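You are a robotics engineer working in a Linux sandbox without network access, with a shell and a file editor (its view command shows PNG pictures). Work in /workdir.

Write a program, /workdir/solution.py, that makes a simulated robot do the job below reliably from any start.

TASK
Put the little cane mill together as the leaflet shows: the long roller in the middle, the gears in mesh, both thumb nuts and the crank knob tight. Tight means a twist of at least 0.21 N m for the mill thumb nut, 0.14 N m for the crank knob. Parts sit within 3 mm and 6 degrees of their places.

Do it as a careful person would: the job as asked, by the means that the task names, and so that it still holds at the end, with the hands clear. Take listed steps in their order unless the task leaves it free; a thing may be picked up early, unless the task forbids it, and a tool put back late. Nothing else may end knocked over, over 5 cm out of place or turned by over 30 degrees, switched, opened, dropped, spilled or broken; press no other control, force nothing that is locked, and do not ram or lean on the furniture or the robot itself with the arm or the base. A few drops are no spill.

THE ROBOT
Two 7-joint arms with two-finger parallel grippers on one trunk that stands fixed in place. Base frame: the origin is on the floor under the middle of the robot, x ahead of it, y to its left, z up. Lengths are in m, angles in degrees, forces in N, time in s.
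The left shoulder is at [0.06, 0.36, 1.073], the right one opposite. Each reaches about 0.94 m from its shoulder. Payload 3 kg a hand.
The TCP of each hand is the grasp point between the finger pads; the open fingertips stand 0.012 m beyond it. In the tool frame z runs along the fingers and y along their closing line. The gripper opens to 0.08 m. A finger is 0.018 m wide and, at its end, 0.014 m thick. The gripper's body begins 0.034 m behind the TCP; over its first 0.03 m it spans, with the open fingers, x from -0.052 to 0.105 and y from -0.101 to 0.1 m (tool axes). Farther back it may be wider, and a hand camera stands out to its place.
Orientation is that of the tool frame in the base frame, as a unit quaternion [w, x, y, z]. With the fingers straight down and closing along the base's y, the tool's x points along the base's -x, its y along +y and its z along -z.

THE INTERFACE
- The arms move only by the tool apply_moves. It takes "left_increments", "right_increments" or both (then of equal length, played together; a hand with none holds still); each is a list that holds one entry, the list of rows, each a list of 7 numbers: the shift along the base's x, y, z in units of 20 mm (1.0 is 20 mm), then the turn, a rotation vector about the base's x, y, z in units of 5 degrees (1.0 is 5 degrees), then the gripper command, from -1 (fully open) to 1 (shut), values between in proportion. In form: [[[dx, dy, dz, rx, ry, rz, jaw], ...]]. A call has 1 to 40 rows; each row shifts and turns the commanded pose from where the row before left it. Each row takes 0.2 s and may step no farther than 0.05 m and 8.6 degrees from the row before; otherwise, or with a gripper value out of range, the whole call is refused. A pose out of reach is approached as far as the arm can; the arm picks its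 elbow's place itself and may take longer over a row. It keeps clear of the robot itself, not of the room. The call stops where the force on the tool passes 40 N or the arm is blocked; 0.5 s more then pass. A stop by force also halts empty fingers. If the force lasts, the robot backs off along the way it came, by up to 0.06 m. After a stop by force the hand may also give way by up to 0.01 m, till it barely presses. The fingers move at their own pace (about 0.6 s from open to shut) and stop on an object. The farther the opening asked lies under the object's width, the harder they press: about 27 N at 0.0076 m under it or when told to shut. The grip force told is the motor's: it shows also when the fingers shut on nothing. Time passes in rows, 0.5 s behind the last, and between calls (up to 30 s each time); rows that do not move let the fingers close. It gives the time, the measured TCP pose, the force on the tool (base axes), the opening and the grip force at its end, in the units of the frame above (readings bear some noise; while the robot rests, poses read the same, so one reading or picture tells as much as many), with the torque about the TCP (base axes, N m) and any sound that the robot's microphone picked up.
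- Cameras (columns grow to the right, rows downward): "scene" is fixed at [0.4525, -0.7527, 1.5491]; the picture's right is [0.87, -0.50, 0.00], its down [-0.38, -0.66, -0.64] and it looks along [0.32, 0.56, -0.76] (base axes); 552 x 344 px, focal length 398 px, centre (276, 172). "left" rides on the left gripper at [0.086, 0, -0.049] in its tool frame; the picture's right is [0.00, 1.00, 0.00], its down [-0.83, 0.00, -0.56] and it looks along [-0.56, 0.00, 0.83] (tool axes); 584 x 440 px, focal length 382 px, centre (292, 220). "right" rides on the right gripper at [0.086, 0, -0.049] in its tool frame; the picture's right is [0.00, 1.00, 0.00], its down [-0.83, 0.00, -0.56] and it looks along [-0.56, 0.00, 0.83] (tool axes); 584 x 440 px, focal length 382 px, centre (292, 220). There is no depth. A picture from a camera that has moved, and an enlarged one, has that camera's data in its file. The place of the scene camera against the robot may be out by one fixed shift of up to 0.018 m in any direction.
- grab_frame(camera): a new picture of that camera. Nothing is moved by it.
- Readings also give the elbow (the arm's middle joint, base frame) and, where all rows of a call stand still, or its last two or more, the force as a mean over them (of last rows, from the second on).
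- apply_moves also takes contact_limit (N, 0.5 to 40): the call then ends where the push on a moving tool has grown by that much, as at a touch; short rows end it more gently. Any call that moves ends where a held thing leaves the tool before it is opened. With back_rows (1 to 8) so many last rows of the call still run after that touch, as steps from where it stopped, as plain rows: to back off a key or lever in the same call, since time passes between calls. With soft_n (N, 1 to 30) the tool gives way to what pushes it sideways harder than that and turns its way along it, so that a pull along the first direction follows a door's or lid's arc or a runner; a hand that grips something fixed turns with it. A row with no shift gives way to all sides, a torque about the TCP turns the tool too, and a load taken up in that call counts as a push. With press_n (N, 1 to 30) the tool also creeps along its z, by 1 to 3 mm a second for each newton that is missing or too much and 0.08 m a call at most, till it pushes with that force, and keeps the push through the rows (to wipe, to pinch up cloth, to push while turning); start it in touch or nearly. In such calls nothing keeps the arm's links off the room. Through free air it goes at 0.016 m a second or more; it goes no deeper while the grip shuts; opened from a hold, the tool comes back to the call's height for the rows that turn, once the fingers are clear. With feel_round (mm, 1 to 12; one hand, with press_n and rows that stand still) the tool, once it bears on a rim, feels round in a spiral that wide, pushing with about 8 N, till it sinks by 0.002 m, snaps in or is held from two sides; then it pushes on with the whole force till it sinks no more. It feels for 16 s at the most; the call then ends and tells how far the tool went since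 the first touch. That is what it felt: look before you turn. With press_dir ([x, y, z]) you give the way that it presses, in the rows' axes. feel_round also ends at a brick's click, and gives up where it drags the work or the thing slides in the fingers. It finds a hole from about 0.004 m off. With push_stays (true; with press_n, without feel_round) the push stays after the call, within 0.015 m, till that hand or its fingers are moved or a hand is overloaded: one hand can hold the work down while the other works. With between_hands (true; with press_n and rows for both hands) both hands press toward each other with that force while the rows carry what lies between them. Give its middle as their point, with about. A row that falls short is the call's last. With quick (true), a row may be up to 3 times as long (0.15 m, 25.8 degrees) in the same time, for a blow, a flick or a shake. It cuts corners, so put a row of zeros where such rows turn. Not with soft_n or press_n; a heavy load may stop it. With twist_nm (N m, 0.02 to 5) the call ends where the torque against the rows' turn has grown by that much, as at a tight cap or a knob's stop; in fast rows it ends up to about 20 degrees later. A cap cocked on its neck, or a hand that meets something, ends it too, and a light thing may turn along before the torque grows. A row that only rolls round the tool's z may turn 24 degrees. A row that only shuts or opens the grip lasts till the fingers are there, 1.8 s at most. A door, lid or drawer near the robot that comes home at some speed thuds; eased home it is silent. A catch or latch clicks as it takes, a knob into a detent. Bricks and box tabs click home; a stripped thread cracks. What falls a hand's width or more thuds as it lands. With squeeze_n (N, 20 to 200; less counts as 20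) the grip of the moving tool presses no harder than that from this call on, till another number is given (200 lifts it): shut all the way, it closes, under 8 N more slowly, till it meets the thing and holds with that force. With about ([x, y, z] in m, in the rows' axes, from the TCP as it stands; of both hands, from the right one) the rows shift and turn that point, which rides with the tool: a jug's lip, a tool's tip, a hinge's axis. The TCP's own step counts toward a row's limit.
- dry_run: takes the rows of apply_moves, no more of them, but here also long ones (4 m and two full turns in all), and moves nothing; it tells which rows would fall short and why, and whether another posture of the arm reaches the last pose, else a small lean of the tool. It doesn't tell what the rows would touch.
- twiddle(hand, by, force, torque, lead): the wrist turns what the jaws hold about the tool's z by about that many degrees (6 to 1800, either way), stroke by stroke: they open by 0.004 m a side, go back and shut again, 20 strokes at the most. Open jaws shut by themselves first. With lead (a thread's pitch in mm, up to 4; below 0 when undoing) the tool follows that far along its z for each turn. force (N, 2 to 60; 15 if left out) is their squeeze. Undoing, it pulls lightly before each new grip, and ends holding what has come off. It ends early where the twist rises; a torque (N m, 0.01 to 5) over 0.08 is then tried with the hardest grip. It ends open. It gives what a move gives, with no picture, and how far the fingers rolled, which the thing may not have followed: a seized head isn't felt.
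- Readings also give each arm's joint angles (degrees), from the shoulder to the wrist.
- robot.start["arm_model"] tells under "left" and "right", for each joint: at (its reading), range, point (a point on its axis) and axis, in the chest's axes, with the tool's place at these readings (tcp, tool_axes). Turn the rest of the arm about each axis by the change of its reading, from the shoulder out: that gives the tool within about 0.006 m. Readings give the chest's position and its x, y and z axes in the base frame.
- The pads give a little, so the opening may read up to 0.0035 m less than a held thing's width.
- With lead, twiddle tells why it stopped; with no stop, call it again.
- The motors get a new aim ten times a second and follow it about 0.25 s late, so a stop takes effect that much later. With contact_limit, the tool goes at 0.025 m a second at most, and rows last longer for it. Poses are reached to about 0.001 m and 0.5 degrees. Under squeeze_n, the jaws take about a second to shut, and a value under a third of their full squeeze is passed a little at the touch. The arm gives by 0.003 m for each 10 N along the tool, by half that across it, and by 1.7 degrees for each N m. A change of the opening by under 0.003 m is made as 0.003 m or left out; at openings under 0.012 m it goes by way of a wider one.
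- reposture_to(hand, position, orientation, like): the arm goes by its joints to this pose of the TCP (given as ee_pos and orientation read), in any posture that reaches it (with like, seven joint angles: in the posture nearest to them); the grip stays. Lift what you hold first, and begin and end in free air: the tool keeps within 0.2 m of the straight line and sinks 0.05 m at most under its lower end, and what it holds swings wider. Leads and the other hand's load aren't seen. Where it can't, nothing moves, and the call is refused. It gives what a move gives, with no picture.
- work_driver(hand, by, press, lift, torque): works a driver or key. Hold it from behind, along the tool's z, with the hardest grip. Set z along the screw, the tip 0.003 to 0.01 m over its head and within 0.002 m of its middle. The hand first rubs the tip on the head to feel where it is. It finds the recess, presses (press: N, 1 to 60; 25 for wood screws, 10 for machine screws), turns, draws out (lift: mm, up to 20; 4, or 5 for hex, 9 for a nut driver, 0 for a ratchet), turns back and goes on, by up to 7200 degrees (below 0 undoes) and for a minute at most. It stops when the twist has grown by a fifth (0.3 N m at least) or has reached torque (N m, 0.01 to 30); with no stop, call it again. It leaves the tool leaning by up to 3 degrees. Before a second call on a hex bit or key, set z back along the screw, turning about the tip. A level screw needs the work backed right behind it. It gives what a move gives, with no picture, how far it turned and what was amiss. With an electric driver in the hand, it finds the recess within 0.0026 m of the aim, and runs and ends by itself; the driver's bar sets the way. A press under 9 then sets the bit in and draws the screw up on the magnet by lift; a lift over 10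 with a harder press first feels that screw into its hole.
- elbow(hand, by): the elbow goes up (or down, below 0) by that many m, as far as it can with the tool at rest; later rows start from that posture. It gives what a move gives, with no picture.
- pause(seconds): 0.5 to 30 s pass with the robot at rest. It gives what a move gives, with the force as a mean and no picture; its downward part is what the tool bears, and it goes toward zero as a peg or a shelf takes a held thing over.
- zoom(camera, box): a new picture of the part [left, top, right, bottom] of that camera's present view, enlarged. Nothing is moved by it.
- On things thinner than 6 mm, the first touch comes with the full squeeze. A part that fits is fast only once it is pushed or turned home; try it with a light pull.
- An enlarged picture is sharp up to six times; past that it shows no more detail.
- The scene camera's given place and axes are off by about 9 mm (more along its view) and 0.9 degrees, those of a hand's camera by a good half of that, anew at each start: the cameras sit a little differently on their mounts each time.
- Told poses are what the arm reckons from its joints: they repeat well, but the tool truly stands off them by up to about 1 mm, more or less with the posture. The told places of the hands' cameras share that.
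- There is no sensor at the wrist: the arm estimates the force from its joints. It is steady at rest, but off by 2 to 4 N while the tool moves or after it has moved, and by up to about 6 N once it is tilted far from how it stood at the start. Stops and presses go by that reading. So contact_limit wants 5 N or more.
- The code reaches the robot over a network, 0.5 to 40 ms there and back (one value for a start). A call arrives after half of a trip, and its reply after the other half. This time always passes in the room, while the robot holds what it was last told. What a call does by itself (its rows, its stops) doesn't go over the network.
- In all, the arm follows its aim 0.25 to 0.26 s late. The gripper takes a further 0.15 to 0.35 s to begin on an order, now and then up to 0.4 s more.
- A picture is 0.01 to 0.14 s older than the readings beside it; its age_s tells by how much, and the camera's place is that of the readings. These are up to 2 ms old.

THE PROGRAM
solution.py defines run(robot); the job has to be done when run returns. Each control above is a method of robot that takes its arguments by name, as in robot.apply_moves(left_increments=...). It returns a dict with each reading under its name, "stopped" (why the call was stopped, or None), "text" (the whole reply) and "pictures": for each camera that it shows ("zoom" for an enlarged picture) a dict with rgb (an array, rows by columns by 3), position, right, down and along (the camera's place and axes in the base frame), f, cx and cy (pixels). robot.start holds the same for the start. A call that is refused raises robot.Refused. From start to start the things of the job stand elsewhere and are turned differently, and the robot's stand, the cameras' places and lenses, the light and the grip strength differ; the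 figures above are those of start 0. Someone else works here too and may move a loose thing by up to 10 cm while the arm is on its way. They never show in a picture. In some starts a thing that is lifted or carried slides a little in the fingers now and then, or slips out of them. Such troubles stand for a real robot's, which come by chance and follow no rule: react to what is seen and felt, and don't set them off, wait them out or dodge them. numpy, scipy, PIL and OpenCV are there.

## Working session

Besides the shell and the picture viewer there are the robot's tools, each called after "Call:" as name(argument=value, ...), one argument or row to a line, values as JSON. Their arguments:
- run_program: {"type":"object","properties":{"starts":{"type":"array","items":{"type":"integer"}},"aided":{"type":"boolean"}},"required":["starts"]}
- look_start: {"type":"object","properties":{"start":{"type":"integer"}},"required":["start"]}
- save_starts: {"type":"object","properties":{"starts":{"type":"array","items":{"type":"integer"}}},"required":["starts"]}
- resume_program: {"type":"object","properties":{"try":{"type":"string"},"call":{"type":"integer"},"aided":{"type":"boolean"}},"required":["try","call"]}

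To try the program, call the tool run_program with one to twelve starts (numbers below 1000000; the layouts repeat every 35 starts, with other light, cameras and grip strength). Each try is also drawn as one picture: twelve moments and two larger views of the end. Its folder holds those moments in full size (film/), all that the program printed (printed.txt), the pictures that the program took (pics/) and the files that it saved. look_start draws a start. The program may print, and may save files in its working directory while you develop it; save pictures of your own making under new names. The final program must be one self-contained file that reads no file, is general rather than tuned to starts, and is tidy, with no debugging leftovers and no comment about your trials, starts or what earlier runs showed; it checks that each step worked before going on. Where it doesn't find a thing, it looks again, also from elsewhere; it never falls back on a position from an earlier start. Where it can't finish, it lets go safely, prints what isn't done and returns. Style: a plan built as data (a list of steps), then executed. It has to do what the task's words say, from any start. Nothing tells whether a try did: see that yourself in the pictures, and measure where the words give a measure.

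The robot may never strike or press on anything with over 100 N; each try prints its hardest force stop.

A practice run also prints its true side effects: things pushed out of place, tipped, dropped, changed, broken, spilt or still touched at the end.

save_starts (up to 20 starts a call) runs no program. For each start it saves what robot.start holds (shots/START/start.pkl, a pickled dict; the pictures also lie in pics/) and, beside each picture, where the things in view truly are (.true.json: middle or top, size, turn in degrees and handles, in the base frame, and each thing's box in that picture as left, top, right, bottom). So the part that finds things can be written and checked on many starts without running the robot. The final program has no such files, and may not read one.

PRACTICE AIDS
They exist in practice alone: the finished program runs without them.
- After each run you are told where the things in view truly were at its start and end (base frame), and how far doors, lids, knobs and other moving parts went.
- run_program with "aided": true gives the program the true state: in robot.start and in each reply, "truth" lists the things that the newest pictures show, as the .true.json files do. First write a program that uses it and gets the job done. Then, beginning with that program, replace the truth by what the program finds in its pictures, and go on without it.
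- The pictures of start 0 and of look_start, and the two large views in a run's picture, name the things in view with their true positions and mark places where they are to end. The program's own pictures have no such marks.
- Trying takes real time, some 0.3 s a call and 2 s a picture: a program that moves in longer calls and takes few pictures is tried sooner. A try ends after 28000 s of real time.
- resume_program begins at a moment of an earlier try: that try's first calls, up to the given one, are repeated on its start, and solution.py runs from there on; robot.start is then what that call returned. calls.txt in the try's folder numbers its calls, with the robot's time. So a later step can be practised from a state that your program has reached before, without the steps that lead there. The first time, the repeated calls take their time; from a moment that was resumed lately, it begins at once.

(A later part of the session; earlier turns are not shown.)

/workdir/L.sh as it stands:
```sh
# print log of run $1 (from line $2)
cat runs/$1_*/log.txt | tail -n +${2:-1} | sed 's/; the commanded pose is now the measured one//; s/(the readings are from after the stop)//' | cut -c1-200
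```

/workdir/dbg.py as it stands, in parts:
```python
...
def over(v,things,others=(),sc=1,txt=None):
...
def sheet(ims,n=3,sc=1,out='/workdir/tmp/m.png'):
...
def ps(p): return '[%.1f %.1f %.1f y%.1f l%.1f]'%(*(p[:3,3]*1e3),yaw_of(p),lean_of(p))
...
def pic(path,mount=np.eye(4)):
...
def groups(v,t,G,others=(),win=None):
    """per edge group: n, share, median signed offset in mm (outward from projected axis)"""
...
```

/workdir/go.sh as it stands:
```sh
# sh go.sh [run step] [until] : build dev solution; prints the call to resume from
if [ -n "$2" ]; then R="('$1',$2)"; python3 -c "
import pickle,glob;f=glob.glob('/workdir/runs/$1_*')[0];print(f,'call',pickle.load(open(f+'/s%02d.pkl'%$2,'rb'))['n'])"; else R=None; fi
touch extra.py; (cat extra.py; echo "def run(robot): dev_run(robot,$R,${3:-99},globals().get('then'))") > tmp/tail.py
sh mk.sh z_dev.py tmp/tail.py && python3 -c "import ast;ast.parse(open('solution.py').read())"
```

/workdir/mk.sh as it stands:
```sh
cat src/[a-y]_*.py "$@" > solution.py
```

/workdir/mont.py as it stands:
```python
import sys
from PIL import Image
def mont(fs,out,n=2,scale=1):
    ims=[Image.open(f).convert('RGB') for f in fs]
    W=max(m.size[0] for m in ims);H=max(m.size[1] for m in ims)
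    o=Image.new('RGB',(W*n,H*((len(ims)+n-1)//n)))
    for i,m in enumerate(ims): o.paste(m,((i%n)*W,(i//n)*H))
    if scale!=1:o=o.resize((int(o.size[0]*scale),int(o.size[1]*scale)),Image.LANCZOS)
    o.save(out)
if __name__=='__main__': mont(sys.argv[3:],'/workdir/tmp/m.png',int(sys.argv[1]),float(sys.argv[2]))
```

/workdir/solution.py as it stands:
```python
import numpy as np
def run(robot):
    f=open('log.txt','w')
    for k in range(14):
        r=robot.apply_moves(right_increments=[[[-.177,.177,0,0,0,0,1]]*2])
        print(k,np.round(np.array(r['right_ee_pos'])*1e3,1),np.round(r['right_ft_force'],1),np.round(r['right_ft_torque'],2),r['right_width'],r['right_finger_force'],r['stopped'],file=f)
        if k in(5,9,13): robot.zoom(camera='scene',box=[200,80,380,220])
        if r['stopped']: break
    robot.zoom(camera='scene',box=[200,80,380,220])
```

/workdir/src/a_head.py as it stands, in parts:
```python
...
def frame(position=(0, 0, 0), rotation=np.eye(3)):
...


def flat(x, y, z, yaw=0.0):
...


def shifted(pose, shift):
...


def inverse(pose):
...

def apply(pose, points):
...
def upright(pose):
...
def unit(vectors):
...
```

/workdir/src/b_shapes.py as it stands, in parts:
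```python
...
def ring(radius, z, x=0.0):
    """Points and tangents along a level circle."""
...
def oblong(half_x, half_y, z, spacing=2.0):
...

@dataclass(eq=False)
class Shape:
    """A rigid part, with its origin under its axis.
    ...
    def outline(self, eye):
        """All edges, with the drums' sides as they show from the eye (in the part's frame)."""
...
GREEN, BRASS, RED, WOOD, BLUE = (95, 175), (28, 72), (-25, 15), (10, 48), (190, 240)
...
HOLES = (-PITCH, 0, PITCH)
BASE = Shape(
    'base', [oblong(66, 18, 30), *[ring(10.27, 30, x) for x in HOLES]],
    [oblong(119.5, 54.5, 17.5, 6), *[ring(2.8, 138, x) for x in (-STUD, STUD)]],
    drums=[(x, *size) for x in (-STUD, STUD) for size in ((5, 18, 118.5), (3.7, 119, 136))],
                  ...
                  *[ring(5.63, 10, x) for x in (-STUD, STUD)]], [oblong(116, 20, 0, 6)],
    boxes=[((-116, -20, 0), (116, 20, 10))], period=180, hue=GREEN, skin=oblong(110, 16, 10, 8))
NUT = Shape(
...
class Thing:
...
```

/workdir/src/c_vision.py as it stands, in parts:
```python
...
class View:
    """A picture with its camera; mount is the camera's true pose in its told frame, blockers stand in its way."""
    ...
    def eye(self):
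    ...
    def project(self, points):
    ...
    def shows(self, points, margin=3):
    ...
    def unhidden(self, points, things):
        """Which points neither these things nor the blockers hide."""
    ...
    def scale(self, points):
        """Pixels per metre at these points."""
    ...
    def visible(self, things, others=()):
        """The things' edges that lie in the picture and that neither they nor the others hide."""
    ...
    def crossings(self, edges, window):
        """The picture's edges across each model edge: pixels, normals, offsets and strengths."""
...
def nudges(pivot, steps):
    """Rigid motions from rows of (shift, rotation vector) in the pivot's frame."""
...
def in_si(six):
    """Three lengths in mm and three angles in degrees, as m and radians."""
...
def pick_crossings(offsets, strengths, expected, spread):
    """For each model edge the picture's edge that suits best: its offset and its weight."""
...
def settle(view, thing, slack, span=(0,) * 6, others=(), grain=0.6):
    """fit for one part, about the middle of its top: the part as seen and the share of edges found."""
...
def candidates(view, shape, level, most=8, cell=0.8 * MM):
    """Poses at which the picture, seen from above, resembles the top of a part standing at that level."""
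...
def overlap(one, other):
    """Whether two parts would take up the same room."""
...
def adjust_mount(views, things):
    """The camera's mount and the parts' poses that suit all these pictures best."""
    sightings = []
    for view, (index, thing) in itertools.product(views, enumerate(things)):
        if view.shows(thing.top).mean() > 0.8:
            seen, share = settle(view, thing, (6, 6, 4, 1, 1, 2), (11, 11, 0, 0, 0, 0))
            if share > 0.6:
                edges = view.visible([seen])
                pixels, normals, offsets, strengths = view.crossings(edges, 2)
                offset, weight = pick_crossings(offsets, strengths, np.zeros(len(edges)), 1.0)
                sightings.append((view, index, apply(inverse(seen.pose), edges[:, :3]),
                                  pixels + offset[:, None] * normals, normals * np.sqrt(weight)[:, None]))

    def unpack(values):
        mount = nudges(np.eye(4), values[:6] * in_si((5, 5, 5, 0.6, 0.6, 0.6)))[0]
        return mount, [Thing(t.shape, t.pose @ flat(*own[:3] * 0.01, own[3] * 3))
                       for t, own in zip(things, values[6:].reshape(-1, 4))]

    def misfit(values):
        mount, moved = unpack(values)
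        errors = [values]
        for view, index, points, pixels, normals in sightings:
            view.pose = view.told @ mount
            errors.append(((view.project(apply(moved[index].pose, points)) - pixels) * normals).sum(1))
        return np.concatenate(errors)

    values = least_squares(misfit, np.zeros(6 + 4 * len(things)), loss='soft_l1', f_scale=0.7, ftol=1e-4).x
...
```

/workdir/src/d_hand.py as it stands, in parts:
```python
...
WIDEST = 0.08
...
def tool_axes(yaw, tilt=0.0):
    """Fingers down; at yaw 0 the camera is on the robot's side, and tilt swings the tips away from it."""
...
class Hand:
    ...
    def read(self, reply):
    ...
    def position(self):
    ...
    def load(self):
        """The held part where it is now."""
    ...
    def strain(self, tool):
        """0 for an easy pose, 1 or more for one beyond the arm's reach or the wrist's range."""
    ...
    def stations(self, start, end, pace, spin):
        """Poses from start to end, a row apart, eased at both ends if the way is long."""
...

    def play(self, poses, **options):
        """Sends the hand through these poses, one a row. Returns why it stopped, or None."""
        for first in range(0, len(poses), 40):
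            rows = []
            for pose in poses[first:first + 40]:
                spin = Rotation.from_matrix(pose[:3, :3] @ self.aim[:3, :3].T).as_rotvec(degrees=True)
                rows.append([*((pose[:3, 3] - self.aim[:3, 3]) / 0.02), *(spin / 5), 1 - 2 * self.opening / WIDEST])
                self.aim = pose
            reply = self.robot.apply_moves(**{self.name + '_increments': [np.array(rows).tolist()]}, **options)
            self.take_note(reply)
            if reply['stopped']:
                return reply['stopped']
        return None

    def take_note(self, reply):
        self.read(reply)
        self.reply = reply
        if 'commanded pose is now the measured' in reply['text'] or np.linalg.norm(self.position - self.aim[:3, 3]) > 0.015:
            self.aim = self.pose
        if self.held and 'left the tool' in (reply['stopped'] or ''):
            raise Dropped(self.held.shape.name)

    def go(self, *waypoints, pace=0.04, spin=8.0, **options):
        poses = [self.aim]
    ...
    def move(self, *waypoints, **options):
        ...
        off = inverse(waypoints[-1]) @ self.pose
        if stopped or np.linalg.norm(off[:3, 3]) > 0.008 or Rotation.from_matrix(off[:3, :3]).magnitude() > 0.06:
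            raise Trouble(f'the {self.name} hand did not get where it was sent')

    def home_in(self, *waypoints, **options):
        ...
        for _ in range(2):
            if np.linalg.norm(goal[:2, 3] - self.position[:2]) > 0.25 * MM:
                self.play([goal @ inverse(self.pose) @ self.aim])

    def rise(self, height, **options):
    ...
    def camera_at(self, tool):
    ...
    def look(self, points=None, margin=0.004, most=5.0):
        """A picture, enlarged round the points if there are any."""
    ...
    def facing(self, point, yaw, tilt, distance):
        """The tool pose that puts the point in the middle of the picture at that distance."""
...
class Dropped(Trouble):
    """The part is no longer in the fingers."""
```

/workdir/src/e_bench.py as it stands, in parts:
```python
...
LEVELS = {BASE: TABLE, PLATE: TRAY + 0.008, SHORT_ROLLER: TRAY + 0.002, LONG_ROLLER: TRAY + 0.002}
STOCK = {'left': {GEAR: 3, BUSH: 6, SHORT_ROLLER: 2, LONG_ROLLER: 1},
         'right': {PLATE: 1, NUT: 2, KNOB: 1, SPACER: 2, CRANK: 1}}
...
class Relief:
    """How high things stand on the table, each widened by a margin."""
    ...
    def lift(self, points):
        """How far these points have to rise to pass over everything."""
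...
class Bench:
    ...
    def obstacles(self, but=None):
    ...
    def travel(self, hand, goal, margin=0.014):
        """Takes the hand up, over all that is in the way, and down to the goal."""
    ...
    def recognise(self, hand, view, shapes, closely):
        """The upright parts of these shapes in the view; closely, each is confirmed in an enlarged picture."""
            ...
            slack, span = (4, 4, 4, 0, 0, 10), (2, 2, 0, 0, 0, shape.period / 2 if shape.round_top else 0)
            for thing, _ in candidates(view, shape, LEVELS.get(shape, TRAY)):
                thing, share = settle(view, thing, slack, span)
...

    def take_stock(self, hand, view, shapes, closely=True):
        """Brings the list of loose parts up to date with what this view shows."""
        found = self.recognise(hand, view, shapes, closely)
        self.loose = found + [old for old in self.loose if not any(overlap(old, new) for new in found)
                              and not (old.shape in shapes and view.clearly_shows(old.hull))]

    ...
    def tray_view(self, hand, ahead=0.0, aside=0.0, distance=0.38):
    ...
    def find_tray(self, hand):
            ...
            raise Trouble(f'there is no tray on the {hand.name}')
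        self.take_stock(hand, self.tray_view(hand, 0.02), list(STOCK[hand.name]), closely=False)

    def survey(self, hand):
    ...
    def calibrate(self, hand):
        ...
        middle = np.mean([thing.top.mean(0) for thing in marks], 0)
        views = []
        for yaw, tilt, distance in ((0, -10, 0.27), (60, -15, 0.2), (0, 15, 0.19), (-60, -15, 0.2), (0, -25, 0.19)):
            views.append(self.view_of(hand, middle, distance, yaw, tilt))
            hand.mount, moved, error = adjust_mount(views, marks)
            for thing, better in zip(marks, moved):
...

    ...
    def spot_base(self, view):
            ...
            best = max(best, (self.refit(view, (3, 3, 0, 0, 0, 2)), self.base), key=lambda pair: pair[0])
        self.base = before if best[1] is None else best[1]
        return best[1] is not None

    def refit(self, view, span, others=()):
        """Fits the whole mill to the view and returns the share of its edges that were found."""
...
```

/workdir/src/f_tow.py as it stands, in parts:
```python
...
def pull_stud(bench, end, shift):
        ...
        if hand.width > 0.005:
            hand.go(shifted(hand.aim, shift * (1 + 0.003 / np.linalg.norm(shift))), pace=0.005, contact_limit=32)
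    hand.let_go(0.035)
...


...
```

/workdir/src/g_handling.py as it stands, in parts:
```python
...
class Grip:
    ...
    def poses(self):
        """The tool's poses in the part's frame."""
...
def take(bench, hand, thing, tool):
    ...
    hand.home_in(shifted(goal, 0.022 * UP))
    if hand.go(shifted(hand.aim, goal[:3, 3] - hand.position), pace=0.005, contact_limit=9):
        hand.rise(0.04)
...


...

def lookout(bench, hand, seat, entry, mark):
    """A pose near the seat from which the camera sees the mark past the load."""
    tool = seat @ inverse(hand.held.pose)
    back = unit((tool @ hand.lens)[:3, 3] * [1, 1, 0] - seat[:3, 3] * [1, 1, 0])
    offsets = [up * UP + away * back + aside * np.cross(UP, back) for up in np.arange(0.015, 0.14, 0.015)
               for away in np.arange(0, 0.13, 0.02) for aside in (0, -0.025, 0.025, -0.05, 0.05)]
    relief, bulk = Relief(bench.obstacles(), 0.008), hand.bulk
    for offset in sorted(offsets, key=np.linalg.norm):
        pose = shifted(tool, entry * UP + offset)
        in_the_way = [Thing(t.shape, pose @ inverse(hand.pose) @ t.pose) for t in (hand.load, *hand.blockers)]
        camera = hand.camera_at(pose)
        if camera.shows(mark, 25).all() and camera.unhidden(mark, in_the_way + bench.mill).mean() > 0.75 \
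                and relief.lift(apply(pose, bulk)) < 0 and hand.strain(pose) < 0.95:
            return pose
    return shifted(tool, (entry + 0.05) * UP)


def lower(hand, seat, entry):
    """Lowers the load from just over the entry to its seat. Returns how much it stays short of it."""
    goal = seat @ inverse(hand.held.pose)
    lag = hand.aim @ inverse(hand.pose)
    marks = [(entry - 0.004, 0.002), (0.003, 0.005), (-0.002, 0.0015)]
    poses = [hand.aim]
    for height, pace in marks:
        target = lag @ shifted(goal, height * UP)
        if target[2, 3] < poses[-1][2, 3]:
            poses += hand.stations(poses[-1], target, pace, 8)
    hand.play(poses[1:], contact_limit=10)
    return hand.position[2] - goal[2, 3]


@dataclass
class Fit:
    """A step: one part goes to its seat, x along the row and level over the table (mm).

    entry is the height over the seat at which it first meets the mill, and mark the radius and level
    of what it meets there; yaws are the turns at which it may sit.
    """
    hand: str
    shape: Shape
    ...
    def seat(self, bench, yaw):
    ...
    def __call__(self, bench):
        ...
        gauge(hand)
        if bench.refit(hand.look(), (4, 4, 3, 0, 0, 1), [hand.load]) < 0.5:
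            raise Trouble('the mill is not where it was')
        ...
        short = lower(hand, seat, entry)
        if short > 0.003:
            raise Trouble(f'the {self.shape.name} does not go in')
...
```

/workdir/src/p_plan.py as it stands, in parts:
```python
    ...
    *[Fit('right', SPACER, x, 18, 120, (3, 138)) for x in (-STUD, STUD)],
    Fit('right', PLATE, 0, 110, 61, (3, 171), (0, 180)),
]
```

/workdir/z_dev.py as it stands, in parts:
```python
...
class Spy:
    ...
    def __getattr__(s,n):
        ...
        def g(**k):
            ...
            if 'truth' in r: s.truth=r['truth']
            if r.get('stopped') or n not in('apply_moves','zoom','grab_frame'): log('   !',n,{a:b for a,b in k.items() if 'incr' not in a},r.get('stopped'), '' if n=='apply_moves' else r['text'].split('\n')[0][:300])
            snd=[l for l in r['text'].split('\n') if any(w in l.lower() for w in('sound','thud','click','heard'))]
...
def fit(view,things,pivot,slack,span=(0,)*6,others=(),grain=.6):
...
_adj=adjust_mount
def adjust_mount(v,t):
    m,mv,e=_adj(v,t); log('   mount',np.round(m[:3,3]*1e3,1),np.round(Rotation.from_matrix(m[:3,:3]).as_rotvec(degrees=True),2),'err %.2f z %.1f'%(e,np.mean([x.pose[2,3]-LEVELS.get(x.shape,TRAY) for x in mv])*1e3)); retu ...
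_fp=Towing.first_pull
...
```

```bash
cd /workdir && python3 - <<'EOF'
s=open('src/d_hand.py').read()
a=s.index("    def play(");b=s.index("    def go(")
s=s[:a]+'''    def play(self, poses, **options):
        """Sends the hand through these poses, one a row. Returns why it stopped, or None."""
        for first in range(0, len(poses), 40):
            way = [self.aim, *poses[first:first + 40]]
            rows = [[*((b[:3, 3] - a[:3, 3]) / 0.02),
                     *(Rotation.from_matrix(b[:3, :3] @ a[:3, :3].T).as_rotvec(degrees=True) / 5),
                     1 - 2 * self.opening / WIDEST] for a, b in zip(way, way[1:])]
            reply = self.robot.apply_moves(**{self.name + '_increments': [np.array(rows).tolist()]}, **options)
            self.aim = way[-1]
            self.take_note(reply)
            if reply['stopped']:
                return reply['stopped']
        return None

    def take_note(self, reply):
        self.read(reply)
        self.reply = reply
        if reply['stopped'] or np.linalg.norm(self.position - self.aim[:3, 3]) > 0.015:
            self.aim = self.pose
        if self.held and 'left the tool' in (reply['stopped'] or ''):
            raise Dropped(self.held.shape.name)

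'''+s[b:]
s=s.replace('''            if np.linalg.norm(goal[:2, 3] - self.position[:2]) > 0.25 * MM:
                self.play([goal @ inverse(self.pose) @ self.aim])
''','''            if np.linalg.norm((goal[:3, 3] - self.position) * [1, 1, 0.5]) > 0.3 * MM:
                self.aim = self.pose
                self.play([goal])
''')
s=s.replace('''        if stopped or np.linalg.norm(off[:3, 3]) > 0.008 or''','''        if stopped or np.linalg.norm(off[:3, 3]) > 0.015 or''')
open('src/d_hand.py','w').write(s)

s=open('src/f_tow.py').read()
s=s.replace("pace=0.005, contact_limit=32)","pace=0.004)")
open('src/f_tow.py','w').write(s)

s=open('src/e_bench.py').read()
s=s.replace('''        self.take_stock(hand, self.tray_view(hand, 0.02), list(STOCK[hand.name]), closely=False)
''','''        seen = self.recognise(hand, self.tray_view(hand, 0.02), list(STOCK[hand.name]), closely=False)
        self.loose += [t for t in seen if cv2.pointPolygonTest(self.trays[hand.name], t.pose[:2, 3], False) > 0]
''')
s=s.replace("    def take_stock(self, hand, view, shapes, closely=True):","    def take_stock(self, hand, view, shapes):").replace("self.recognise(hand, view, shapes, closely)\n        self.loose","self.recognise(hand, view, shapes, closely=True)\n        self.loose")
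s=s.replace('''        self.base = before if best[1] is None else best[1]
''','''        self.base = before if best[1] is None else best[1]
        self.loose = [thing for thing in self.loose if not any(overlap(thing, part) for part in self.mill)]
''')
s=s.replace('''        for thing, _ in candidates(view, shape, LEVELS''','''        for thing, _ in candidates(view, shape, LEVELS''')
s=s.replace("((0, -10, 0.27), (60, -15, 0.2), (0, 15, 0.19), (-60, -15, 0.2), (0, -25, 0.19))","((0, -10, 0.3), (70, -12, 0.22), (0, 15, 0.2), (-70, -12, 0.22), (0, -28, 0.2))")
open('src/e_bench.py','w').write(s)
s=open('src/c_vision.py').read()
s=s.replace("if view.shows(thing.top).mean() > 0.8:","if view.shows(thing.top).mean() > 0.6:")
open('src/c_vision.py','w').write(s)
s=open('src/g_handling.py').read()
s=s.replace('''    lag = hand.aim @ inverse(hand.pose)
''','').replace("target = lag @ shifted(goal, height * UP)","target = shifted(goal, height * UP)")
s=s.replace("hand.go(shifted(hand.aim, goal[:3, 3] - hand.position), pace","hand.go(goal, pace")
open('src/g_handling.py','w').write(s)
s=open('src/b_shapes.py').read()
s=s.replace("period=180, hue=GREEN, skin=oblong(110, 16, 10, 8))","period=180, hue=GREEN, skin=oblong(110, 16, 10, 8), convincing=0.7)")
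open('src/b_shapes.py','w').write(s)
EOF
sh go.sh
```

```text
(no output)
```

Call:
run_program(
  starts=[14],
)

```text
start 14: the program ran to its end; ended at 371 s after 291 calls; force stops 0; side effects: mill spacer is still touched; picture: runs/014_start14/film.png
truly, at the start (base frame, m): cane mill base middle [0.828, -0.125, 0.799], turned 171.0 degrees; mill bush middle [0.797, 0.285, 0.743], turned -97.0 degrees; mill bush middle [0.737, 0.292, 0.743], turned -97.0 degrees; short mill roller middle [0.877, 0.276, 0.797], turned -97.0 degrees; mill gear middle [0.668, 0.3, 0.741], turned -97.0 degrees; mill bush middle [0.765, 0.229, 0.743], turned -141.0 degrees; mill bush middle [0.712, 0.169, 0.743], turned -128.0 degrees; long mill roller middle [0.857, 0.107, 0.81], turned -97.0 degrees; mill gear middle [0.658, 0.215, 0.741], turned -97.0 degrees; mill bush middle [0.765, 0.13, 0.743], turned -142.0 degrees; mill bush middle [0.718, 0.123, 0.743], turned -97.0 degrees; short mill roller middle [0.867, 0.191, 0.797], turned -97.0 degrees; mill gear middle [0.648, 0.131, 0.741], turned -97.0 degrees; mill spacer middle [0.868, -0.424, 0.78], turned -91.0 degrees; mill spacer middle [0.867, -0.484, 0.78], turned -91.0 degrees; mill top plate middle [0.742, -0.377, 0.747], turned -91.0 degrees
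truly, at the end (base frame, m): cane mill base middle [0.682, -0.043, 0.799], turned 140.0 degrees; mill bush middle [0.737, 0.292, 0.743], turned -97.0 degrees; short mill roller middle [0.709, -0.077, 0.813], turned -116.0 degrees; mill gear middle [0.668, 0.3, 0.741], turned -97.0 degrees; mill bush middle [0.712, 0.169, 0.743], turned -128.0 degrees; long mill roller middle [0.677, -0.049, 0.826], turned -132.0 degrees; mill gear middle [0.658, 0.215, 0.741], turned -97.0 degrees; mill bush middle [0.718, 0.123, 0.743], turned -97.0 degrees; short mill roller middle [0.645, -0.022, 0.813], turned -116.0 degrees; mill gear middle [0.648, 0.131, 0.741], turned -97.0 degrees; mill spacer middle [0.753, -0.114, 0.794], turned -85.0 degrees; mill spacer middle [0.867, -0.484, 0.78], turned -91.0 degrees; mill top plate middle [0.742, -0.377, 0.747], turned -91.0 degrees; mill crank middle [0.81, -0.315, 0.766], turned -91.0 degrees; mill thumb nut middle [0.657, -0.375, 0.741], turned -91.0 degrees; crank knob middle [0.656, -0.46, 0.742], turned -91.0 degrees
```

```bash
cd /workdir && sh L.sh 014
```

```text
   0    0.0 STEP 0 look over the left tray real 0
  12   11.7    mount [-0.6  6.9  4.5] [1.66 0.06 0.02] err 0.35 z 5.9
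  16   16.2    mount [3.8 8.8 5.5] [ 0.75 -0.09 -0.08] err 0.42 z 6.7
  20   21.4    mount [ 4.   5.4 10. ] [ 0.51 -0.26  0.78] err 0.44 z 1.3
  22   25.6    mount [ 3.7  4.9 10.4] [ 0.4  -0.24  0.87] err 0.44 z 0.9
  26   31.4    mount [ 3.4  4.2 10.8] [ 0.31 -0.18  1.11] err 0.44 z 0.4
  45   37.1    lacking []
  45   37.1 STEP 1 look over the right tray real 42
  57   56.0    mount [ 0.9 -1.1  0.8] [-0.37 -0.11 -0.08] err 0.15 z 2.6
  60   59.5    mount [3.1 3.1 0.8] [ 0.06 -0.4  -0.02] err 0.17 z 2.3
  64   64.1    mount [0.5 3.  2.4] [ 0.03  0.19 -0.99] err 0.18 z 1.1
  68   68.8    mount [0.7 3.4 2.2] [ 0.12  0.18 -1.04] err 0.18 z 1.4
  71   72.8    mount [0.8 3.3 2.4] [ 0.1   0.16 -1.04] err 0.18 z 1.3
  90   85.5    lacking []
  90   85.5 STEP 2 draw the base within reach real 87
  95   95.5    tow [827.6 -133.4 730.5 y171.3 l0.0] short 168.9 room 36.0 (1, array([-134.,  134.,    0.]))
 100  103.8    fit refit base 0.90 d [ 0.6 -0.3  0.4] [ 0.1  0.1 -0.1] [827.1 -133.1 730.9 y171.1 l0.1]
 103  109.2    grip w 9.6 F 27 [727.9 -117.3 843.9 y40 t0]
 105  119.3    ! apply_moves {} stopped in row 5 (right hand): the held thing left the tool 
 111  125.1    tow [698.7 -68.5 731.0 y137.7 l0.0] short 28.7 room 25.6 (1, array([-26.,  15.,   0.]))
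 117  137.6    fit refit base 0.90 d [ 1.7  3.2 -1.6] [-0. -0. -1.] [695.3 -69.7 729.4 y136.7 l0.0]
 120  143.2    grip w 9.6 F 27 [623.1 -2.7 841.7 y-120 t0]
 129  159.2    tow [676.3 -49.8 731.7 y140.6 l0.0] short -0.2 room 12.8 None
 129  159.2 STEP 3 bush at -42 mm, 20 mm up real 132
 135  175.7    fit take bush 0.97 d [ 2.4  0.6 -1.1] [ 0. -0. -0.] [763.3 129.3 733.5 y-19.8 l0.0]
 140  180.7    grip w 24.9 F 27 [763.9 129.8 759.2 y-20 t20]
 145  186.4    fit gauge bush 0.80 d [ 0.8 -1.1 -0.1] [-0.2  0.   0. ] [723.9 -58.3 777.4 y-39.7 l0.2]
 146  186.4    fit refit base 0.82 d [ 0.7  2.1 -3. ] [-0.3 -0.1 -0.7] [674.6 -50.6 728.7 y139.9 l0.3]
 150  192.5    lower short 0.7 dxy [ 0.3 -0.5] dF [-1.8  0.5  5.7] [707.9 -76.6 775.2 y-40 t21]
 154  196.3    fit __call__ bush 0.99 d [ 0.1 -0.4  0.7] [ 0.4 -0.4  0. ] [706.7 -78.0 749.4 y-40.1 l0.5]
 154  196.3 STEP 4 bush at +0 mm, 20 mm up real 158
 159  207.5    fit take bush 0.97 d [ 1.7  2.1 -3. ] [ 0.  -0.  -0.2] [795.1 284.0 733.7 y-11.3 l0.0]
 164  212.5    grip w 24.9 F 27 [795.5 283.5 759.9 y-11 t20]
 169  219.5    fit gauge bush 0.85 d [ 0.4 -2.  -0.3] [ 0.1 -0.1  0.1] [663.2 -75.6 772.7 y-25.1 l0.4]
 170  219.5    fit refit base 0.69 d [-0.2  0.1  0.8] [ 0.1  0.  -0.2] [674.6 -50.9 729.5 y139.7 l0.1]
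 174  225.5    lower short 0.1 dxy [ 0. -0.] dF [-0.4  1.8  4.2] [675.4 -49.5 776.1 y-25 t20]
 178  229.2    fit __call__ bush 1.00 d [-0.   0.4 -0.1] [ 0.4 -0.2 -0. ] [674.9 -50.5 749.4 y-25.3 l0.4]
 178  229.2 STEP 5 bush at +42 mm, 20 mm up real 183
 183  239.0    fit take bush 0.99 d [ 1.6  1.  -2.7] [ 0. -0.  0.] [763.4 228.0 733.2 y-16.1 l0.0]
 188  243.9    grip w 25.2 F 27 [763.2 228.2 757.2 y-16 t0]
 191  248.5    fit gauge bush 0.94 d [-0.2 -1.5  0.3] [ 0.5 -0.1  0. ] [631.4 -47.6 774.7 y-25.6 l0.6]
 192  248.5    fit refit base 0.70 d [ 0.4  0.3 -0.7] [ 0.  -0.2 -0.1] [674.0 -50.8 728.7 y139.7 l0.2]
 196  254.8    lower short 0.7 dxy [0.4 0. ] dF [-2.4  2.3  5.8] [643.1 -22.1 773.2 y-26 t1]
 200  258.2    fit __call__ bush 1.00 d [0.6 0.1 0.4] [ 0.2 -0.1 -0. ] [642.6 -23.7 749.1 y-25.3 l0.2]
 200  258.2 STEP 6 short roller at -42 mm, 23 mm up real 206
 205  264.7    fit take short roller 0.60 d [-0.9  1.6  0.9] [ 0.  -0.   1.6] [875.8 274.9 735.0 y-5.4 l0.0]
 210  269.7    grip w 9.6 F 27 [875.6 274.7 856.4 y-5 t18]
 214  276.1    fit gauge short roller 0.72 d [-0.1 -1.8  0.6] [0.1 0.2 0.7] [715.6 -56.8 782.6 y-24.5 l0.0]
 215  276.1    fit refit base 0.68 d [-0.3 -0.9 -0.1] [-0.3 -0.   0.4] [675.0 -50.1 728.6 y140.0 l0.3]
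 219  282.3    lower short -0.2 dxy [ 0.2 -0.4] dF [0.  1.1 3.3] [708.0 -76.0 872.2 y-26 t18]
 223  286.0    fit __call__ short roller 0.76 d [ 0.9 -0.5 -0.3] [ 0.4 -0.2 -0.8] [708.4 -77.5 751.4 y-25.8 l0.4]
 223  286.0 STEP 7 short roller at +42 mm, 23 mm up real 228
 227  291.2    fit take short roller 0.60 d [-0.1  1.9  1.2] [ 0.  -0.  -0.1] [866.1 190.2 734.9 y-6.7 l0.0]
 232  296.3    grip w 9.6 F 27 [866.0 189.8 856.7 y-7 t18]
 237  302.6    fit gauge short roller 0.72 d [-0.4 -2.   1. ] [ 0.7 -0.6  0.4] [633.2 -47.3 782.2 y-24.2 l0.6]
 238  302.6    fit refit base 0.57 d [-0.7  0.3  0.2] [-0.3  0.1 -0.7] [675.7 -50.6 728.8 y139.3 l0.3]
 242  309.1    lower short -0.0 dxy [ 0.2 -0.2] dF [-0.3  1.2  5.7] [645.0 -22.1 872.5 y-26 t18]
 246  313.1    fit __call__ short roller 0.81 d [-0.6  0.  -0.3] [ 0.3 -0.2 -1.1] [643.7 -22.6 751.5 y-26.7 l0.4]
 246  313.1 STEP 8 long roller at +0 mm, 23 mm up real 249
 251  318.4    fit take long roller 0.58 d [0.7 2.4 1.6] [ 0.  -0.   2.8] [856.4 105.8 735.1 y-4.6 l0.0]
 256  323.6    grip w 9.6 F 27 [856.9 105.9 859.5 y-5 t24]
 261  329.9    fit gauge long roller 0.86 d [ 0.3 -1.8  1.2] [ 0.1 -0.2  0.8] [675.7 -51.8 817.5 y-40.1 l0.4]
 262  329.9    fit refit base 0.86 d [-0.4 -0.1 -2. ] [-0.3 -0.1 -0.3] [676.2 -50.4 726.8 y139.1 l0.3]
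 266  336.7    ! apply_moves {'contact_limit': 10} stopped in row 12 (left hand): the force on the tool changed by as much as was asked; the commanded pose now lies on the row's line, as far along as 
 266  336.7    lower short 2.8 dxy [-0.1 -0.4] dF [-0.5  0.8  1.6] [677.5 -49.5 875.7 y-42 t23]
 269  339.6    fit __call__ long roller 0.72 d [ 0.2 -0.2  1.6] [ 0.3 -0.9 -1.6] [677.6 -51.2 751.4 y-42.5 l1.0]
 269  339.6 STEP 9 spacer at -100 mm, 18 mm up real 271
 275  351.0    fit take spacer 0.75 d [-2.2 -0.1  2.4] [-0.  0. -2.] [869.1 -424.8 734.6 y-7.4 l0.0]
 278  354.6    grip w 19.5 F 27 [869.6 -425.2 828.3 y-7 t20]
 283  360.7    fit gauge spacer 0.84 d [-0.  -0.8  0.9] [0.4 0.1 0. ] [756.8 -92.1 881.4 y-11.2 l0.3]
 284  360.7    fit refit base 0.87 d [-1.7  0.5  1.6] [-0.   0.   2.1] [677.2 -51.8 728.4 y141.2 l0.0]
 288  371.0    ! apply_moves {'contact_limit': 10} stopped in row 33 (right hand): the force on the tool changed by as much as was asked; the commanded pose now lies on the row's line, as far along as
 288  371.0    lower short 3.3 dxy [0.  0.8] dF [0.1 1.7 3.5] [755.7 -113.5 842.4 y-9 t20]
 288  371.0 Traceback (most recent call last):
  File "solution.py", line 1332, in dev_run
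    step(b)
    ~~~~^^^
  File "solution.py", line 1217, in __call__
    raise Trouble(f'the {self.shape.name} does not go in')
<run_path>.Trouble: the spacer does not go in
```

```bash
cd /workdir && python3 - <<'EOF'
s=open('src/e_bench.py').read()
a=s.index("    def refit(")
s=s[:a]+'''    def refit(self, view, span, others=(), spot=(0, 0, 30)):
        """Fits the whole mill to the view, so that it is truest at that spot of it (mm).

        Returns the share of its edges that were found.
        """
        pivot = self.base @ frame(np.array(spot) * MM)
        motion, share = fit(view, self.mill, pivot, (4, 4, 3, 0.6, 0.6, 2), span, others)
        self.base = upright(motion @ pivot) @ frame(-np.array(spot) * MM)
        return share
'''
a=s.index("        views = []\n");b=s.index("            hand.mount, moved")
s=s[:a]+'''        rolls = [frame(middle + 0.125 * UP, tool_axes(yaw)) for yaw in (0, 85, -85)]
        swings = [hand.facing(middle, 0, tilt, distance) for tilt, distance in ((-8, 0.33), (20, 0.2), (-28, 0.2))]
        views = []
        for pose in rolls + swings:
            self.travel(hand, pose)
            views.append(hand.look())
'''+s[b:]
s=s.replace("adjust_mount(views, marks)","adjust_mount(views, marks, len(rolls))")
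open('src/e_bench.py','w').write(s)

s=open('src/c_vision.py').read()
a=s.index("def adjust_mount(")
s=s[:a]+'''def adjust_mount(views, things, steady):
    """The camera's mount and the parts' poses that suit all these pictures best, and the misfit in px.

    The first views, steady in number, differ by the last joint alone; for the others the arm may stand a little off.
    """
    sightings = []
    for (number, view), (index, thing) in itertools.product(enumerate(views), enumerate(things)):
        if view.shows(thing.top).mean() > 0.6:
            seen, share = settle(view, thing, (6, 6, 4, 1, 1, 2), (11, 11, 0, 0, 0, 0))
            if share > 0.6:
                edges = view.visible([seen])[::2]
                pixels, normals, offsets, strengths = view.crossings(edges, 2)
                offset, weight = pick_crossings(offsets, strengths, np.zeros(len(edges)), 1.0)
                sightings.append((number, index, apply(inverse(seen.pose), edges[:, :3]),
                                  pixels + offset[:, None] * normals, normals * np.sqrt(weight)[:, None]))
    wobbles = np.outer([0.1 if n < steady else 1 for n in range(len(views))], in_si((0.5,) * 3 + (0.15,) * 3))

    def unpack(values):
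        mount, arm, parts = np.split(values, [6, 6 + wobbles.size])
        mount = nudges(np.eye(4), mount * in_si((5, 5, 6, 0.5, 0.5, 0.5)))[0]
        for view, wobble in zip(views, nudges(np.eye(4), arm.reshape(-1, 6) * wobbles)):
            view.pose = view.told @ wobble @ mount
        return mount, [Thing(t.shape, t.pose @ flat(*own[:3] * 0.01, own[3] * 3))
                       for t, own in zip(things, parts.reshape(-1, 4))]

    def misfit(values):
        moved = unpack(values)[1]
        errors = [((views[number].project(apply(moved[index].pose, points)) - pixels) * normals).sum(1)
                  for number, index, points, pixels, normals in sightings]
        return np.concatenate([values, *[error / (1 + error ** 2) ** 0.25 for error in errors]])

    values = least_squares(misfit, np.zeros(6 + wobbles.size + 4 * len(things)), ftol=1e-4).x
    return *unpack(values), float(np.median(np.abs(misfit(values))))
'''
open('src/c_vision.py','w').write(s)

s=open('src/g_handling.py').read()
s=s.replace("(-0.002, 0.0015)]","(-0.005, 0.0015)]").replace("hand.play(poses[1:], contact_limit=10)","hand.play(poses[1:], contact_limit=9)")
s=s.replace("(4, 4, 3, 0, 0, 1), [hand.load]) < 0.5","(4, 4, 3, 0, 0, 1), [hand.load], (self.x, 0, self.mark[1])) < 0.5")
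s=s.replace("if short > 0.003:","if short > 0.005:")
open('src/g_handling.py','w').write(s)
s=open('z_dev.py').read()
s=s.replace("def adjust_mount(v,t):\n    m,mv,e=_adj(v,t);","def adjust_mount(v,t,k):\n    m,mv,e=_adj(v,t,k);")
s=s.replace("r.get('stopped'), ''","(r.get('stopped') or '')[:75], ''")
open('z_dev.py','w').write(s)
s=open('src/p_plan.py').read()
s=s.replace('''(0, 180)),
''','''(0, 180)),
    *[Fit('left', BUSH, x, 110, 36, (5, 143)) for x in (-PITCH, PITCH)],
''')
open('src/p_plan.py','w').write(s)
EOF
sh go.sh 014 9
```

```text
/workdir/runs/014_start14 call 269
```

Call:
resume_program(
  try="runs/014_start14",
  call=269,
)

```text
start 14: the program ran to its end; ended at 402 s after 45 calls; force stops 0; side effects: mill spacer is still touched; picture: runs/015_start14/film.png
truly, at the start (base frame, m): cane mill base middle [0.828, -0.125, 0.799], turned 171.0 degrees; mill bush middle [0.797, 0.285, 0.743], turned -97.0 degrees; mill bush middle [0.737, 0.292, 0.743], turned -97.0 degrees; short mill roller middle [0.877, 0.276, 0.797], turned -97.0 degrees; mill gear middle [0.668, 0.3, 0.741], turned -97.0 degrees; mill bush middle [0.765, 0.229, 0.743], turned -141.0 degrees; mill bush middle [0.712, 0.169, 0.743], turned -128.0 degrees; long mill roller middle [0.857, 0.107, 0.81], turned -97.0 degrees; mill gear middle [0.658, 0.215, 0.741], turned -97.0 degrees; mill bush middle [0.765, 0.13, 0.743], turned -142.0 degrees; mill bush middle [0.718, 0.123, 0.743], turned -97.0 degrees; short mill roller middle [0.867, 0.191, 0.797], turned -97.0 degrees; mill gear middle [0.648, 0.131, 0.741], turned -97.0 degrees; mill spacer middle [0.868, -0.424, 0.78], turned -91.0 degrees; mill spacer middle [0.867, -0.484, 0.78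], turned -91.0 degrees; mill top plate middle [0.742, -0.377, 0.747], turned -91.0 degrees
truly, at the end (base frame, m): cane mill base middle [0.682, -0.043, 0.799], turned 140.0 degrees; mill bush middle [0.677, -0.049, 0.759], turned -111.0 degrees; mill bush middle [0.737, 0.292, 0.743], turned -97.0 degrees; short mill roller middle [0.709, -0.077, 0.813], turned -116.0 degrees; mill gear middle [0.668, 0.3, 0.741], turned -97.0 degrees; mill bush middle [0.712, 0.169, 0.743], turned -128.0 degrees; long mill roller middle [0.677, -0.049, 0.826], turned -132.0 degrees; mill gear middle [0.658, 0.215, 0.741], turned -97.0 degrees; mill bush middle [0.709, -0.077, 0.759], turned -162.0 degrees; mill bush middle [0.718, 0.123, 0.743], turned -97.0 degrees; short mill roller middle [0.645, -0.022, 0.813], turned -116.0 degrees; mill gear middle [0.648, 0.131, 0.741], turned -97.0 degrees; mill spacer middle [0.753, -0.113, 0.794], turned -91.0 degrees; mill spacer middle [0.6, 0.015, 0.846], turned -56.0 degrees; mill top plate middle [0.742, -0.377, 0.747], turned -91.0 degrees; mill crank middle [0.81, -0.315, 0.766], turned -91.0 degrees
```

```bash
cd /workdir && sh L.sh 015
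```

```text
 269    0.0 STEP 9 spacer at -100 mm, 18 mm up real 180
 275  351.0    fit take spacer 0.77 d [-2.3 -0.2  2.3] [-0.   0.   1.9] [869.1 -424.9 734.5 y-3.6 l0.0]
 280  356.1    grip w 19.8 F 27 [869.1 -425.3 829.2 y-3 t20]
 285  362.3    fit gauge spacer 0.85 d [-0.2 -0.6  1. ] [-0. -0.  0.] [755.4 -92.3 880.9 y-11.2 l0.2]
 286  362.3    fit refit base 0.85 d [-1.3 -3.1  2.7] [-0.1  0.   2. ] [677.1 -51.5 729.5 y141.1 l0.1]
 290  372.6    ! apply_moves {'contact_limit': 9} stopped in row 33 (right hand): the force on the tool changed by as much as 
 290  372.6    lower short 2.3 dxy [-0.5  0.6] dF [0.7 2.3 3.4] [754.5 -113.6 843.5 y-8 t20]
 293  375.5    fit __call__ spacer 0.90 d [-2.2  0.6  1.4] [-0.1 -0.3  0. ] [753.1 -113.6 749.0 y-8.9 l0.3]
 293  375.5 STEP 10 spacer at +100 mm, 18 mm up real 209
 297  381.8    fit take spacer 0.80 d [-2.7 -0.4  2.3] [-0.   0.   2.7] [867.8 -485.1 734.4 y-13.4 l0.0]
 301  386.2    grip w 19.2 F 28 [867.9 -485.4 829.0 y-13 t20]
 306  393.9    fit gauge spacer 0.82 d [-0.1 -0.4  1.3] [0.3 0.1 0. ] [589.5 33.2 883.1 y21.3 l0.1]
 307  393.9    fit refit base 0.68 d [ 0.4 -5.   0. ] [-0.2  0.7 -1.4] [679.8 -50.2 730.8 y139.7 l0.8]
 311  402.0    ! apply_moves {'contact_limit': 9} stopped in row 21 (right hand): the force on the tool changed by as much as 
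 311  402.0    lower short 53.7 dxy [-0.7 -0.2] dF [-0.3 -1.7  1.4] [601.5 15.3 894.6 y20 t20]
 311  402.0 Traceback (most recent call last):
  File "solution.py", line 1344, in dev_run
    step(b)
    ~~~~^^^
  File "solution.py", line 1228, in __call__
    raise Trouble(f'the {self.shape.name} does not go in')
<run_path>.Trouble: the spacer does not go in
```

```bash
cd /workdir && python3 mont.py 3 0.8 runs/015_start14/o0285* runs/015_start14/o0286* runs/015_start14/o0307* runs/014_start14/o0214* runs/014_start14/o0238* runs/014_start14/o0170* && echo ok
```

```text
ok
```

View /workdir/tmp/m.png

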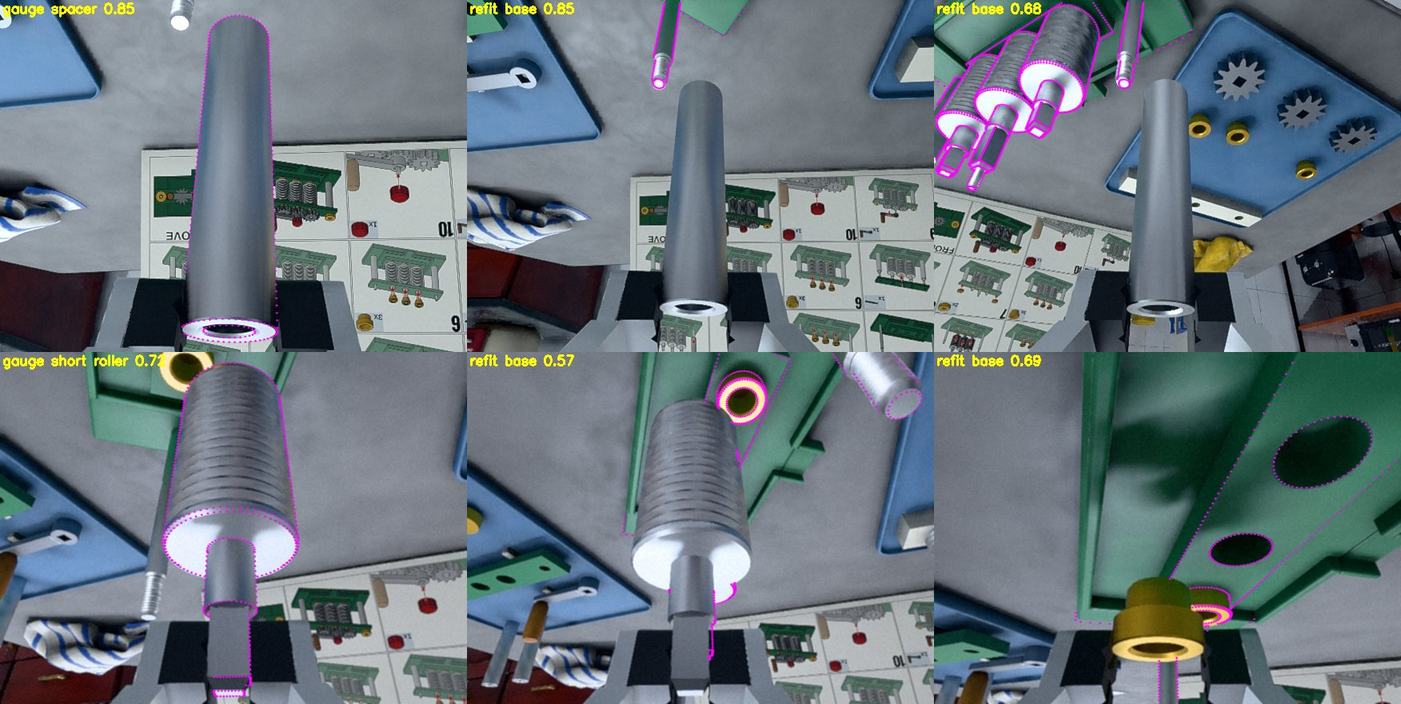

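```bash
cd /workdir && cat > t2.py <<'EOF'
exec(open('dbg.py').read())
d=pickle.load(open('runs/014_start14/s03.pkl','rb'))
fs=sorted(glob.glob('runs/014_start14/pics/*_right.png'));print([f[-13:-10] for f in fs])
ims=[]
for f in fs[-6:-1]:
    v=View(pic(f),d['hands']['right']['mount'])
    c=candidates(v,BASE,.731,1)
    if not c: continue
    t,s=settle(v,c[0][0],(3,3,3,.5,.5,2),(2,2,0,0,0,2));print(f,ps(t.pose),s,v.scale(t.hull)*MM)
    if s<.7: continue
    o=t.shape.outline(apply(inverse(t.pose),v.eye))[len(t.shape.edges):]
    groups(v,t,[('boss',oblong(66,18,30)),('hole',ring(10.27,30)),('outl',oblong(119.5,54.5,17.5,3)),('tip-',ring(2.8,138,-100)),('tip+',ring(2.8,138,100))],win=3)
    ims+=[over(v,[t],sc=1.5)]
sheet(ims[:2],2,1)
EOF
python3 t2.py
```

```text
['000', '056', '061', '066', '069', '074', '079', '082', '087', '102', '110', '116', '130', '151', '320', '327']
runs/014_start14/pics/110_right.png [827.6 -133.4 730.6 y171.3 l0.1] 0.9034965034965035 0.9881585684040548
   boss           n152 found 0.97  off [-0.75 -0.27  0.3 ]
   hole           n 51 found 1.00  off [-0.44 -0.3  -0.01]
   outl           n117 found 0.97  off [-0.56 -0.12  0.5 ]
   tip-           n 20 found 0.75  off [-0.75  0.08  0.9 ]
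   tip+           n 20 found 0.90  off [0.12 0.58 0.81]
runs/014_start14/pics/116_right.png [827.1 -133.1 730.9 y171.1 l0.1] 0.9137931034482759 1.4781802060417784
   boss           n168 found 1.00  off [-0.13 -0.03  0.18]
   hole           n 51 found 1.00  off [-0.18 -0.13 -0.04]
   outl           n115 found 0.97  off [-0.64 -0.33  0.04]
   tip+           n 20 found 1.00  off [-0.02  0.37  0.84]
runs/014_start14/pics/130_right.png [698.6 -68.4 730.8 y137.7 l0.3] 0.9629629629629629 1.2249902095750744
   boss           n150 found 1.00  off [-0.08 -0.01  0.09]
   hole           n 51 found 1.00  off [-0.21 -0.15 -0.08]
   outl           n 67 found 1.00  off [-0.65 -0.42  0.5 ]
   tip-           n 20 found 1.00  off [0.19 0.46 0.53]
runs/014_start14/pics/151_right.png [676.2 -49.8 731.8 y140.6 l0.1] 0.9245541838134431 1.0671228896301568
   boss           n168 found 1.00  off [-0.25 -0.12  0.03]
   hole           n 51 found 1.00  off [-0.33 -0.23 -0.15]
   outl           n112 found 0.88  off [-0.54  0.25  0.56]
   tip-           n 20 found 1.00  off [0.07 0.3  0.4 ]
   tip+           n 20 found 1.00  off [0.05 0.23 0.66]
```

```bash
cd /workdir && python3 - <<'EOF'
s=open('src/b_shapes.py').read()
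s=s.replace("*[ring(10.27, 30, x) for x in HOLES]","*[ring(10.17, 30, x) for x in HOLES]").replace("ring(2.8, 138, x)","ring(3.1, 138, x)").replace("oblong(119.5, 54.5, 17.5, 6)","oblong(119.4, 54.4, 17.6, 8)")
open('src/b_shapes.py','w').write(s)
s=open('src/g_handling.py').read()
a=s.index("def lookout(");b=s.index("@dataclass\nclass Fit")
s=s[:a]+'''def lookout(bench, hand, seat, entry, mark):
    """A pose near the seat from which the camera sees the mark, and more of the mill, past the load."""
    tool = seat @ inverse(hand.held.pose)
    back = unit(((tool @ hand.lens)[:3, 3] - seat[:3, 3]) * [1, 1, 0])
    offsets = [up * UP + away * back + aside * np.cross(UP, back) for up in np.arange(0.015, 0.14, 0.015)
               for away in np.arange(0, 0.15, 0.02) for aside in (0, -0.025, 0.025, -0.05, 0.05)]
    relief, bulk, mill = Relief(bench.obstacles(), 0.008), hand.bulk, bench.mill
    edges = np.vstack([thing.top for thing in mill])[::4]
    edges = edges[hand.camera_at(shifted(tool, (entry + 0.08) * UP)).unhidden(edges, mill)]
    in_hand = [Thing(t.shape, inverse(hand.pose) @ t.pose) for t in (hand.load, *hand.blockers)]
    best = (1.0, shifted(tool, (entry + 0.05) * UP))
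    for offset in sorted(offsets, key=np.linalg.norm):
        pose, cost = shifted(tool, entry * UP + offset), np.linalg.norm(offset)
        camera = hand.camera_at(pose)
        if cost > best[0] or not camera.shows(mark, 25).all() or hand.strain(pose) > 0.95:
            continue
        in_the_way = [Thing(t.shape, pose @ t.pose) for t in in_hand]
        cost += 0.4 * max(0.0, 0.55 - (camera.shows(edges) & camera.unhidden(edges, in_the_way)).mean())
        if cost < best[0] and camera.unhidden(mark, in_the_way + mill).mean() > 0.75 and relief.lift(apply(pose, bulk)) < 0:
            best = (cost, pose)
    return best[1]


def lower(hand, seat, entry):
    """Lowers the load from just over the entry till it bears. Returns how much it stays short of its seat."""
    goal = seat @ inverse(hand.held.pose)
    for limit in (9, 13, 18):
        poses = [hand.aim]
        for height, pace in ((entry - 0.004, 0.002), (0.004, 0.004), (-0.005, 0.0015)):
            if goal[2, 3] + height < poses[-1][2, 3]:
                poses += hand.stations(poses[-1], frame((*hand.aim[:2, 3], goal[2, 3] + height), hand.aim[:3, :3]), pace, 8)
        hand.play(poses[1:], contact_limit=limit)
        short = hand.position[2] - goal[2, 3]
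        if not 0.004 < short < entry - 0.004:
            break
    return short


'''+s[b:]
open('src/g_handling.py','w').write(s)
EOF
sh go.sh 014 9
```

```text
/workdir/runs/014_start14 call 269
```

Call:
resume_program(
  try="runs/014_start14",
  call=269,
)

```text
start 14: the program ran to its end; ended at 516 s after 119 calls; force stops 0; side effects: none; picture: runs/016_start14/film.png
truly, at the start (base frame, m): cane mill base middle [0.828, -0.125, 0.799], turned 171.0 degrees; mill bush middle [0.797, 0.285, 0.743], turned -97.0 degrees; mill bush middle [0.737, 0.292, 0.743], turned -97.0 degrees; short mill roller middle [0.877, 0.276, 0.797], turned -97.0 degrees; mill gear middle [0.668, 0.3, 0.741], turned -97.0 degrees; mill bush middle [0.765, 0.229, 0.743], turned -141.0 degrees; mill bush middle [0.712, 0.169, 0.743], turned -128.0 degrees; long mill roller middle [0.857, 0.107, 0.81], turned -97.0 degrees; mill gear middle [0.658, 0.215, 0.741], turned -97.0 degrees; mill bush middle [0.765, 0.13, 0.743], turned -142.0 degrees; mill bush middle [0.718, 0.123, 0.743], turned -97.0 degrees; short mill roller middle [0.867, 0.191, 0.797], turned -97.0 degrees; mill gear middle [0.648, 0.131, 0.741], turned -97.0 degrees; mill spacer middle [0.868, -0.424, 0.78], turned -91.0 degrees; mill spacer middle [0.867, -0.484, 0.78], turned -91.0 degrees; mill top plate middle [0.742, -0.377, 0.747], turned -91.0 degrees
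truly, at the end (base frame, m): cane mill base middle [0.682, -0.043, 0.799], turned 140.0 degrees; short mill roller middle [0.709, -0.077, 0.813], turned -116.0 degrees; mill gear middle [0.668, 0.3, 0.741], turned -97.0 degrees; mill bush middle [0.645, -0.022, 0.849], turned -133.0 degrees; long mill roller middle [0.677, -0.049, 0.826], turned -132.0 degrees; mill gear middle [0.658, 0.215, 0.741], turned -97.0 degrees; mill bush middle [0.718, 0.123, 0.743], turned -97.0 degrees; short mill roller middle [0.645, -0.022, 0.813], turned -116.0 degrees; mill gear middle [0.648, 0.131, 0.741], turned -97.0 degrees; mill spacer middle [0.753, -0.114, 0.794], turned -90.0 degrees; mill spacer middle [0.599, 0.015, 0.794], turned -55.0 degrees; mill top plate middle [0.677, -0.05, 0.845], turned -40.0 degrees; mill crank middle [0.81, -0.315, 0.766], turned -91.0 degrees; mill thumb nut middle [0.659, -0.29, 0.741], turned -91.0 degrees; mill thumb nut middle [0.657, -0.375, 0.741], turned -91.0 degrees; crank knob middle [0.656, -0.46, 0.742], turned -91.0 degrees
```

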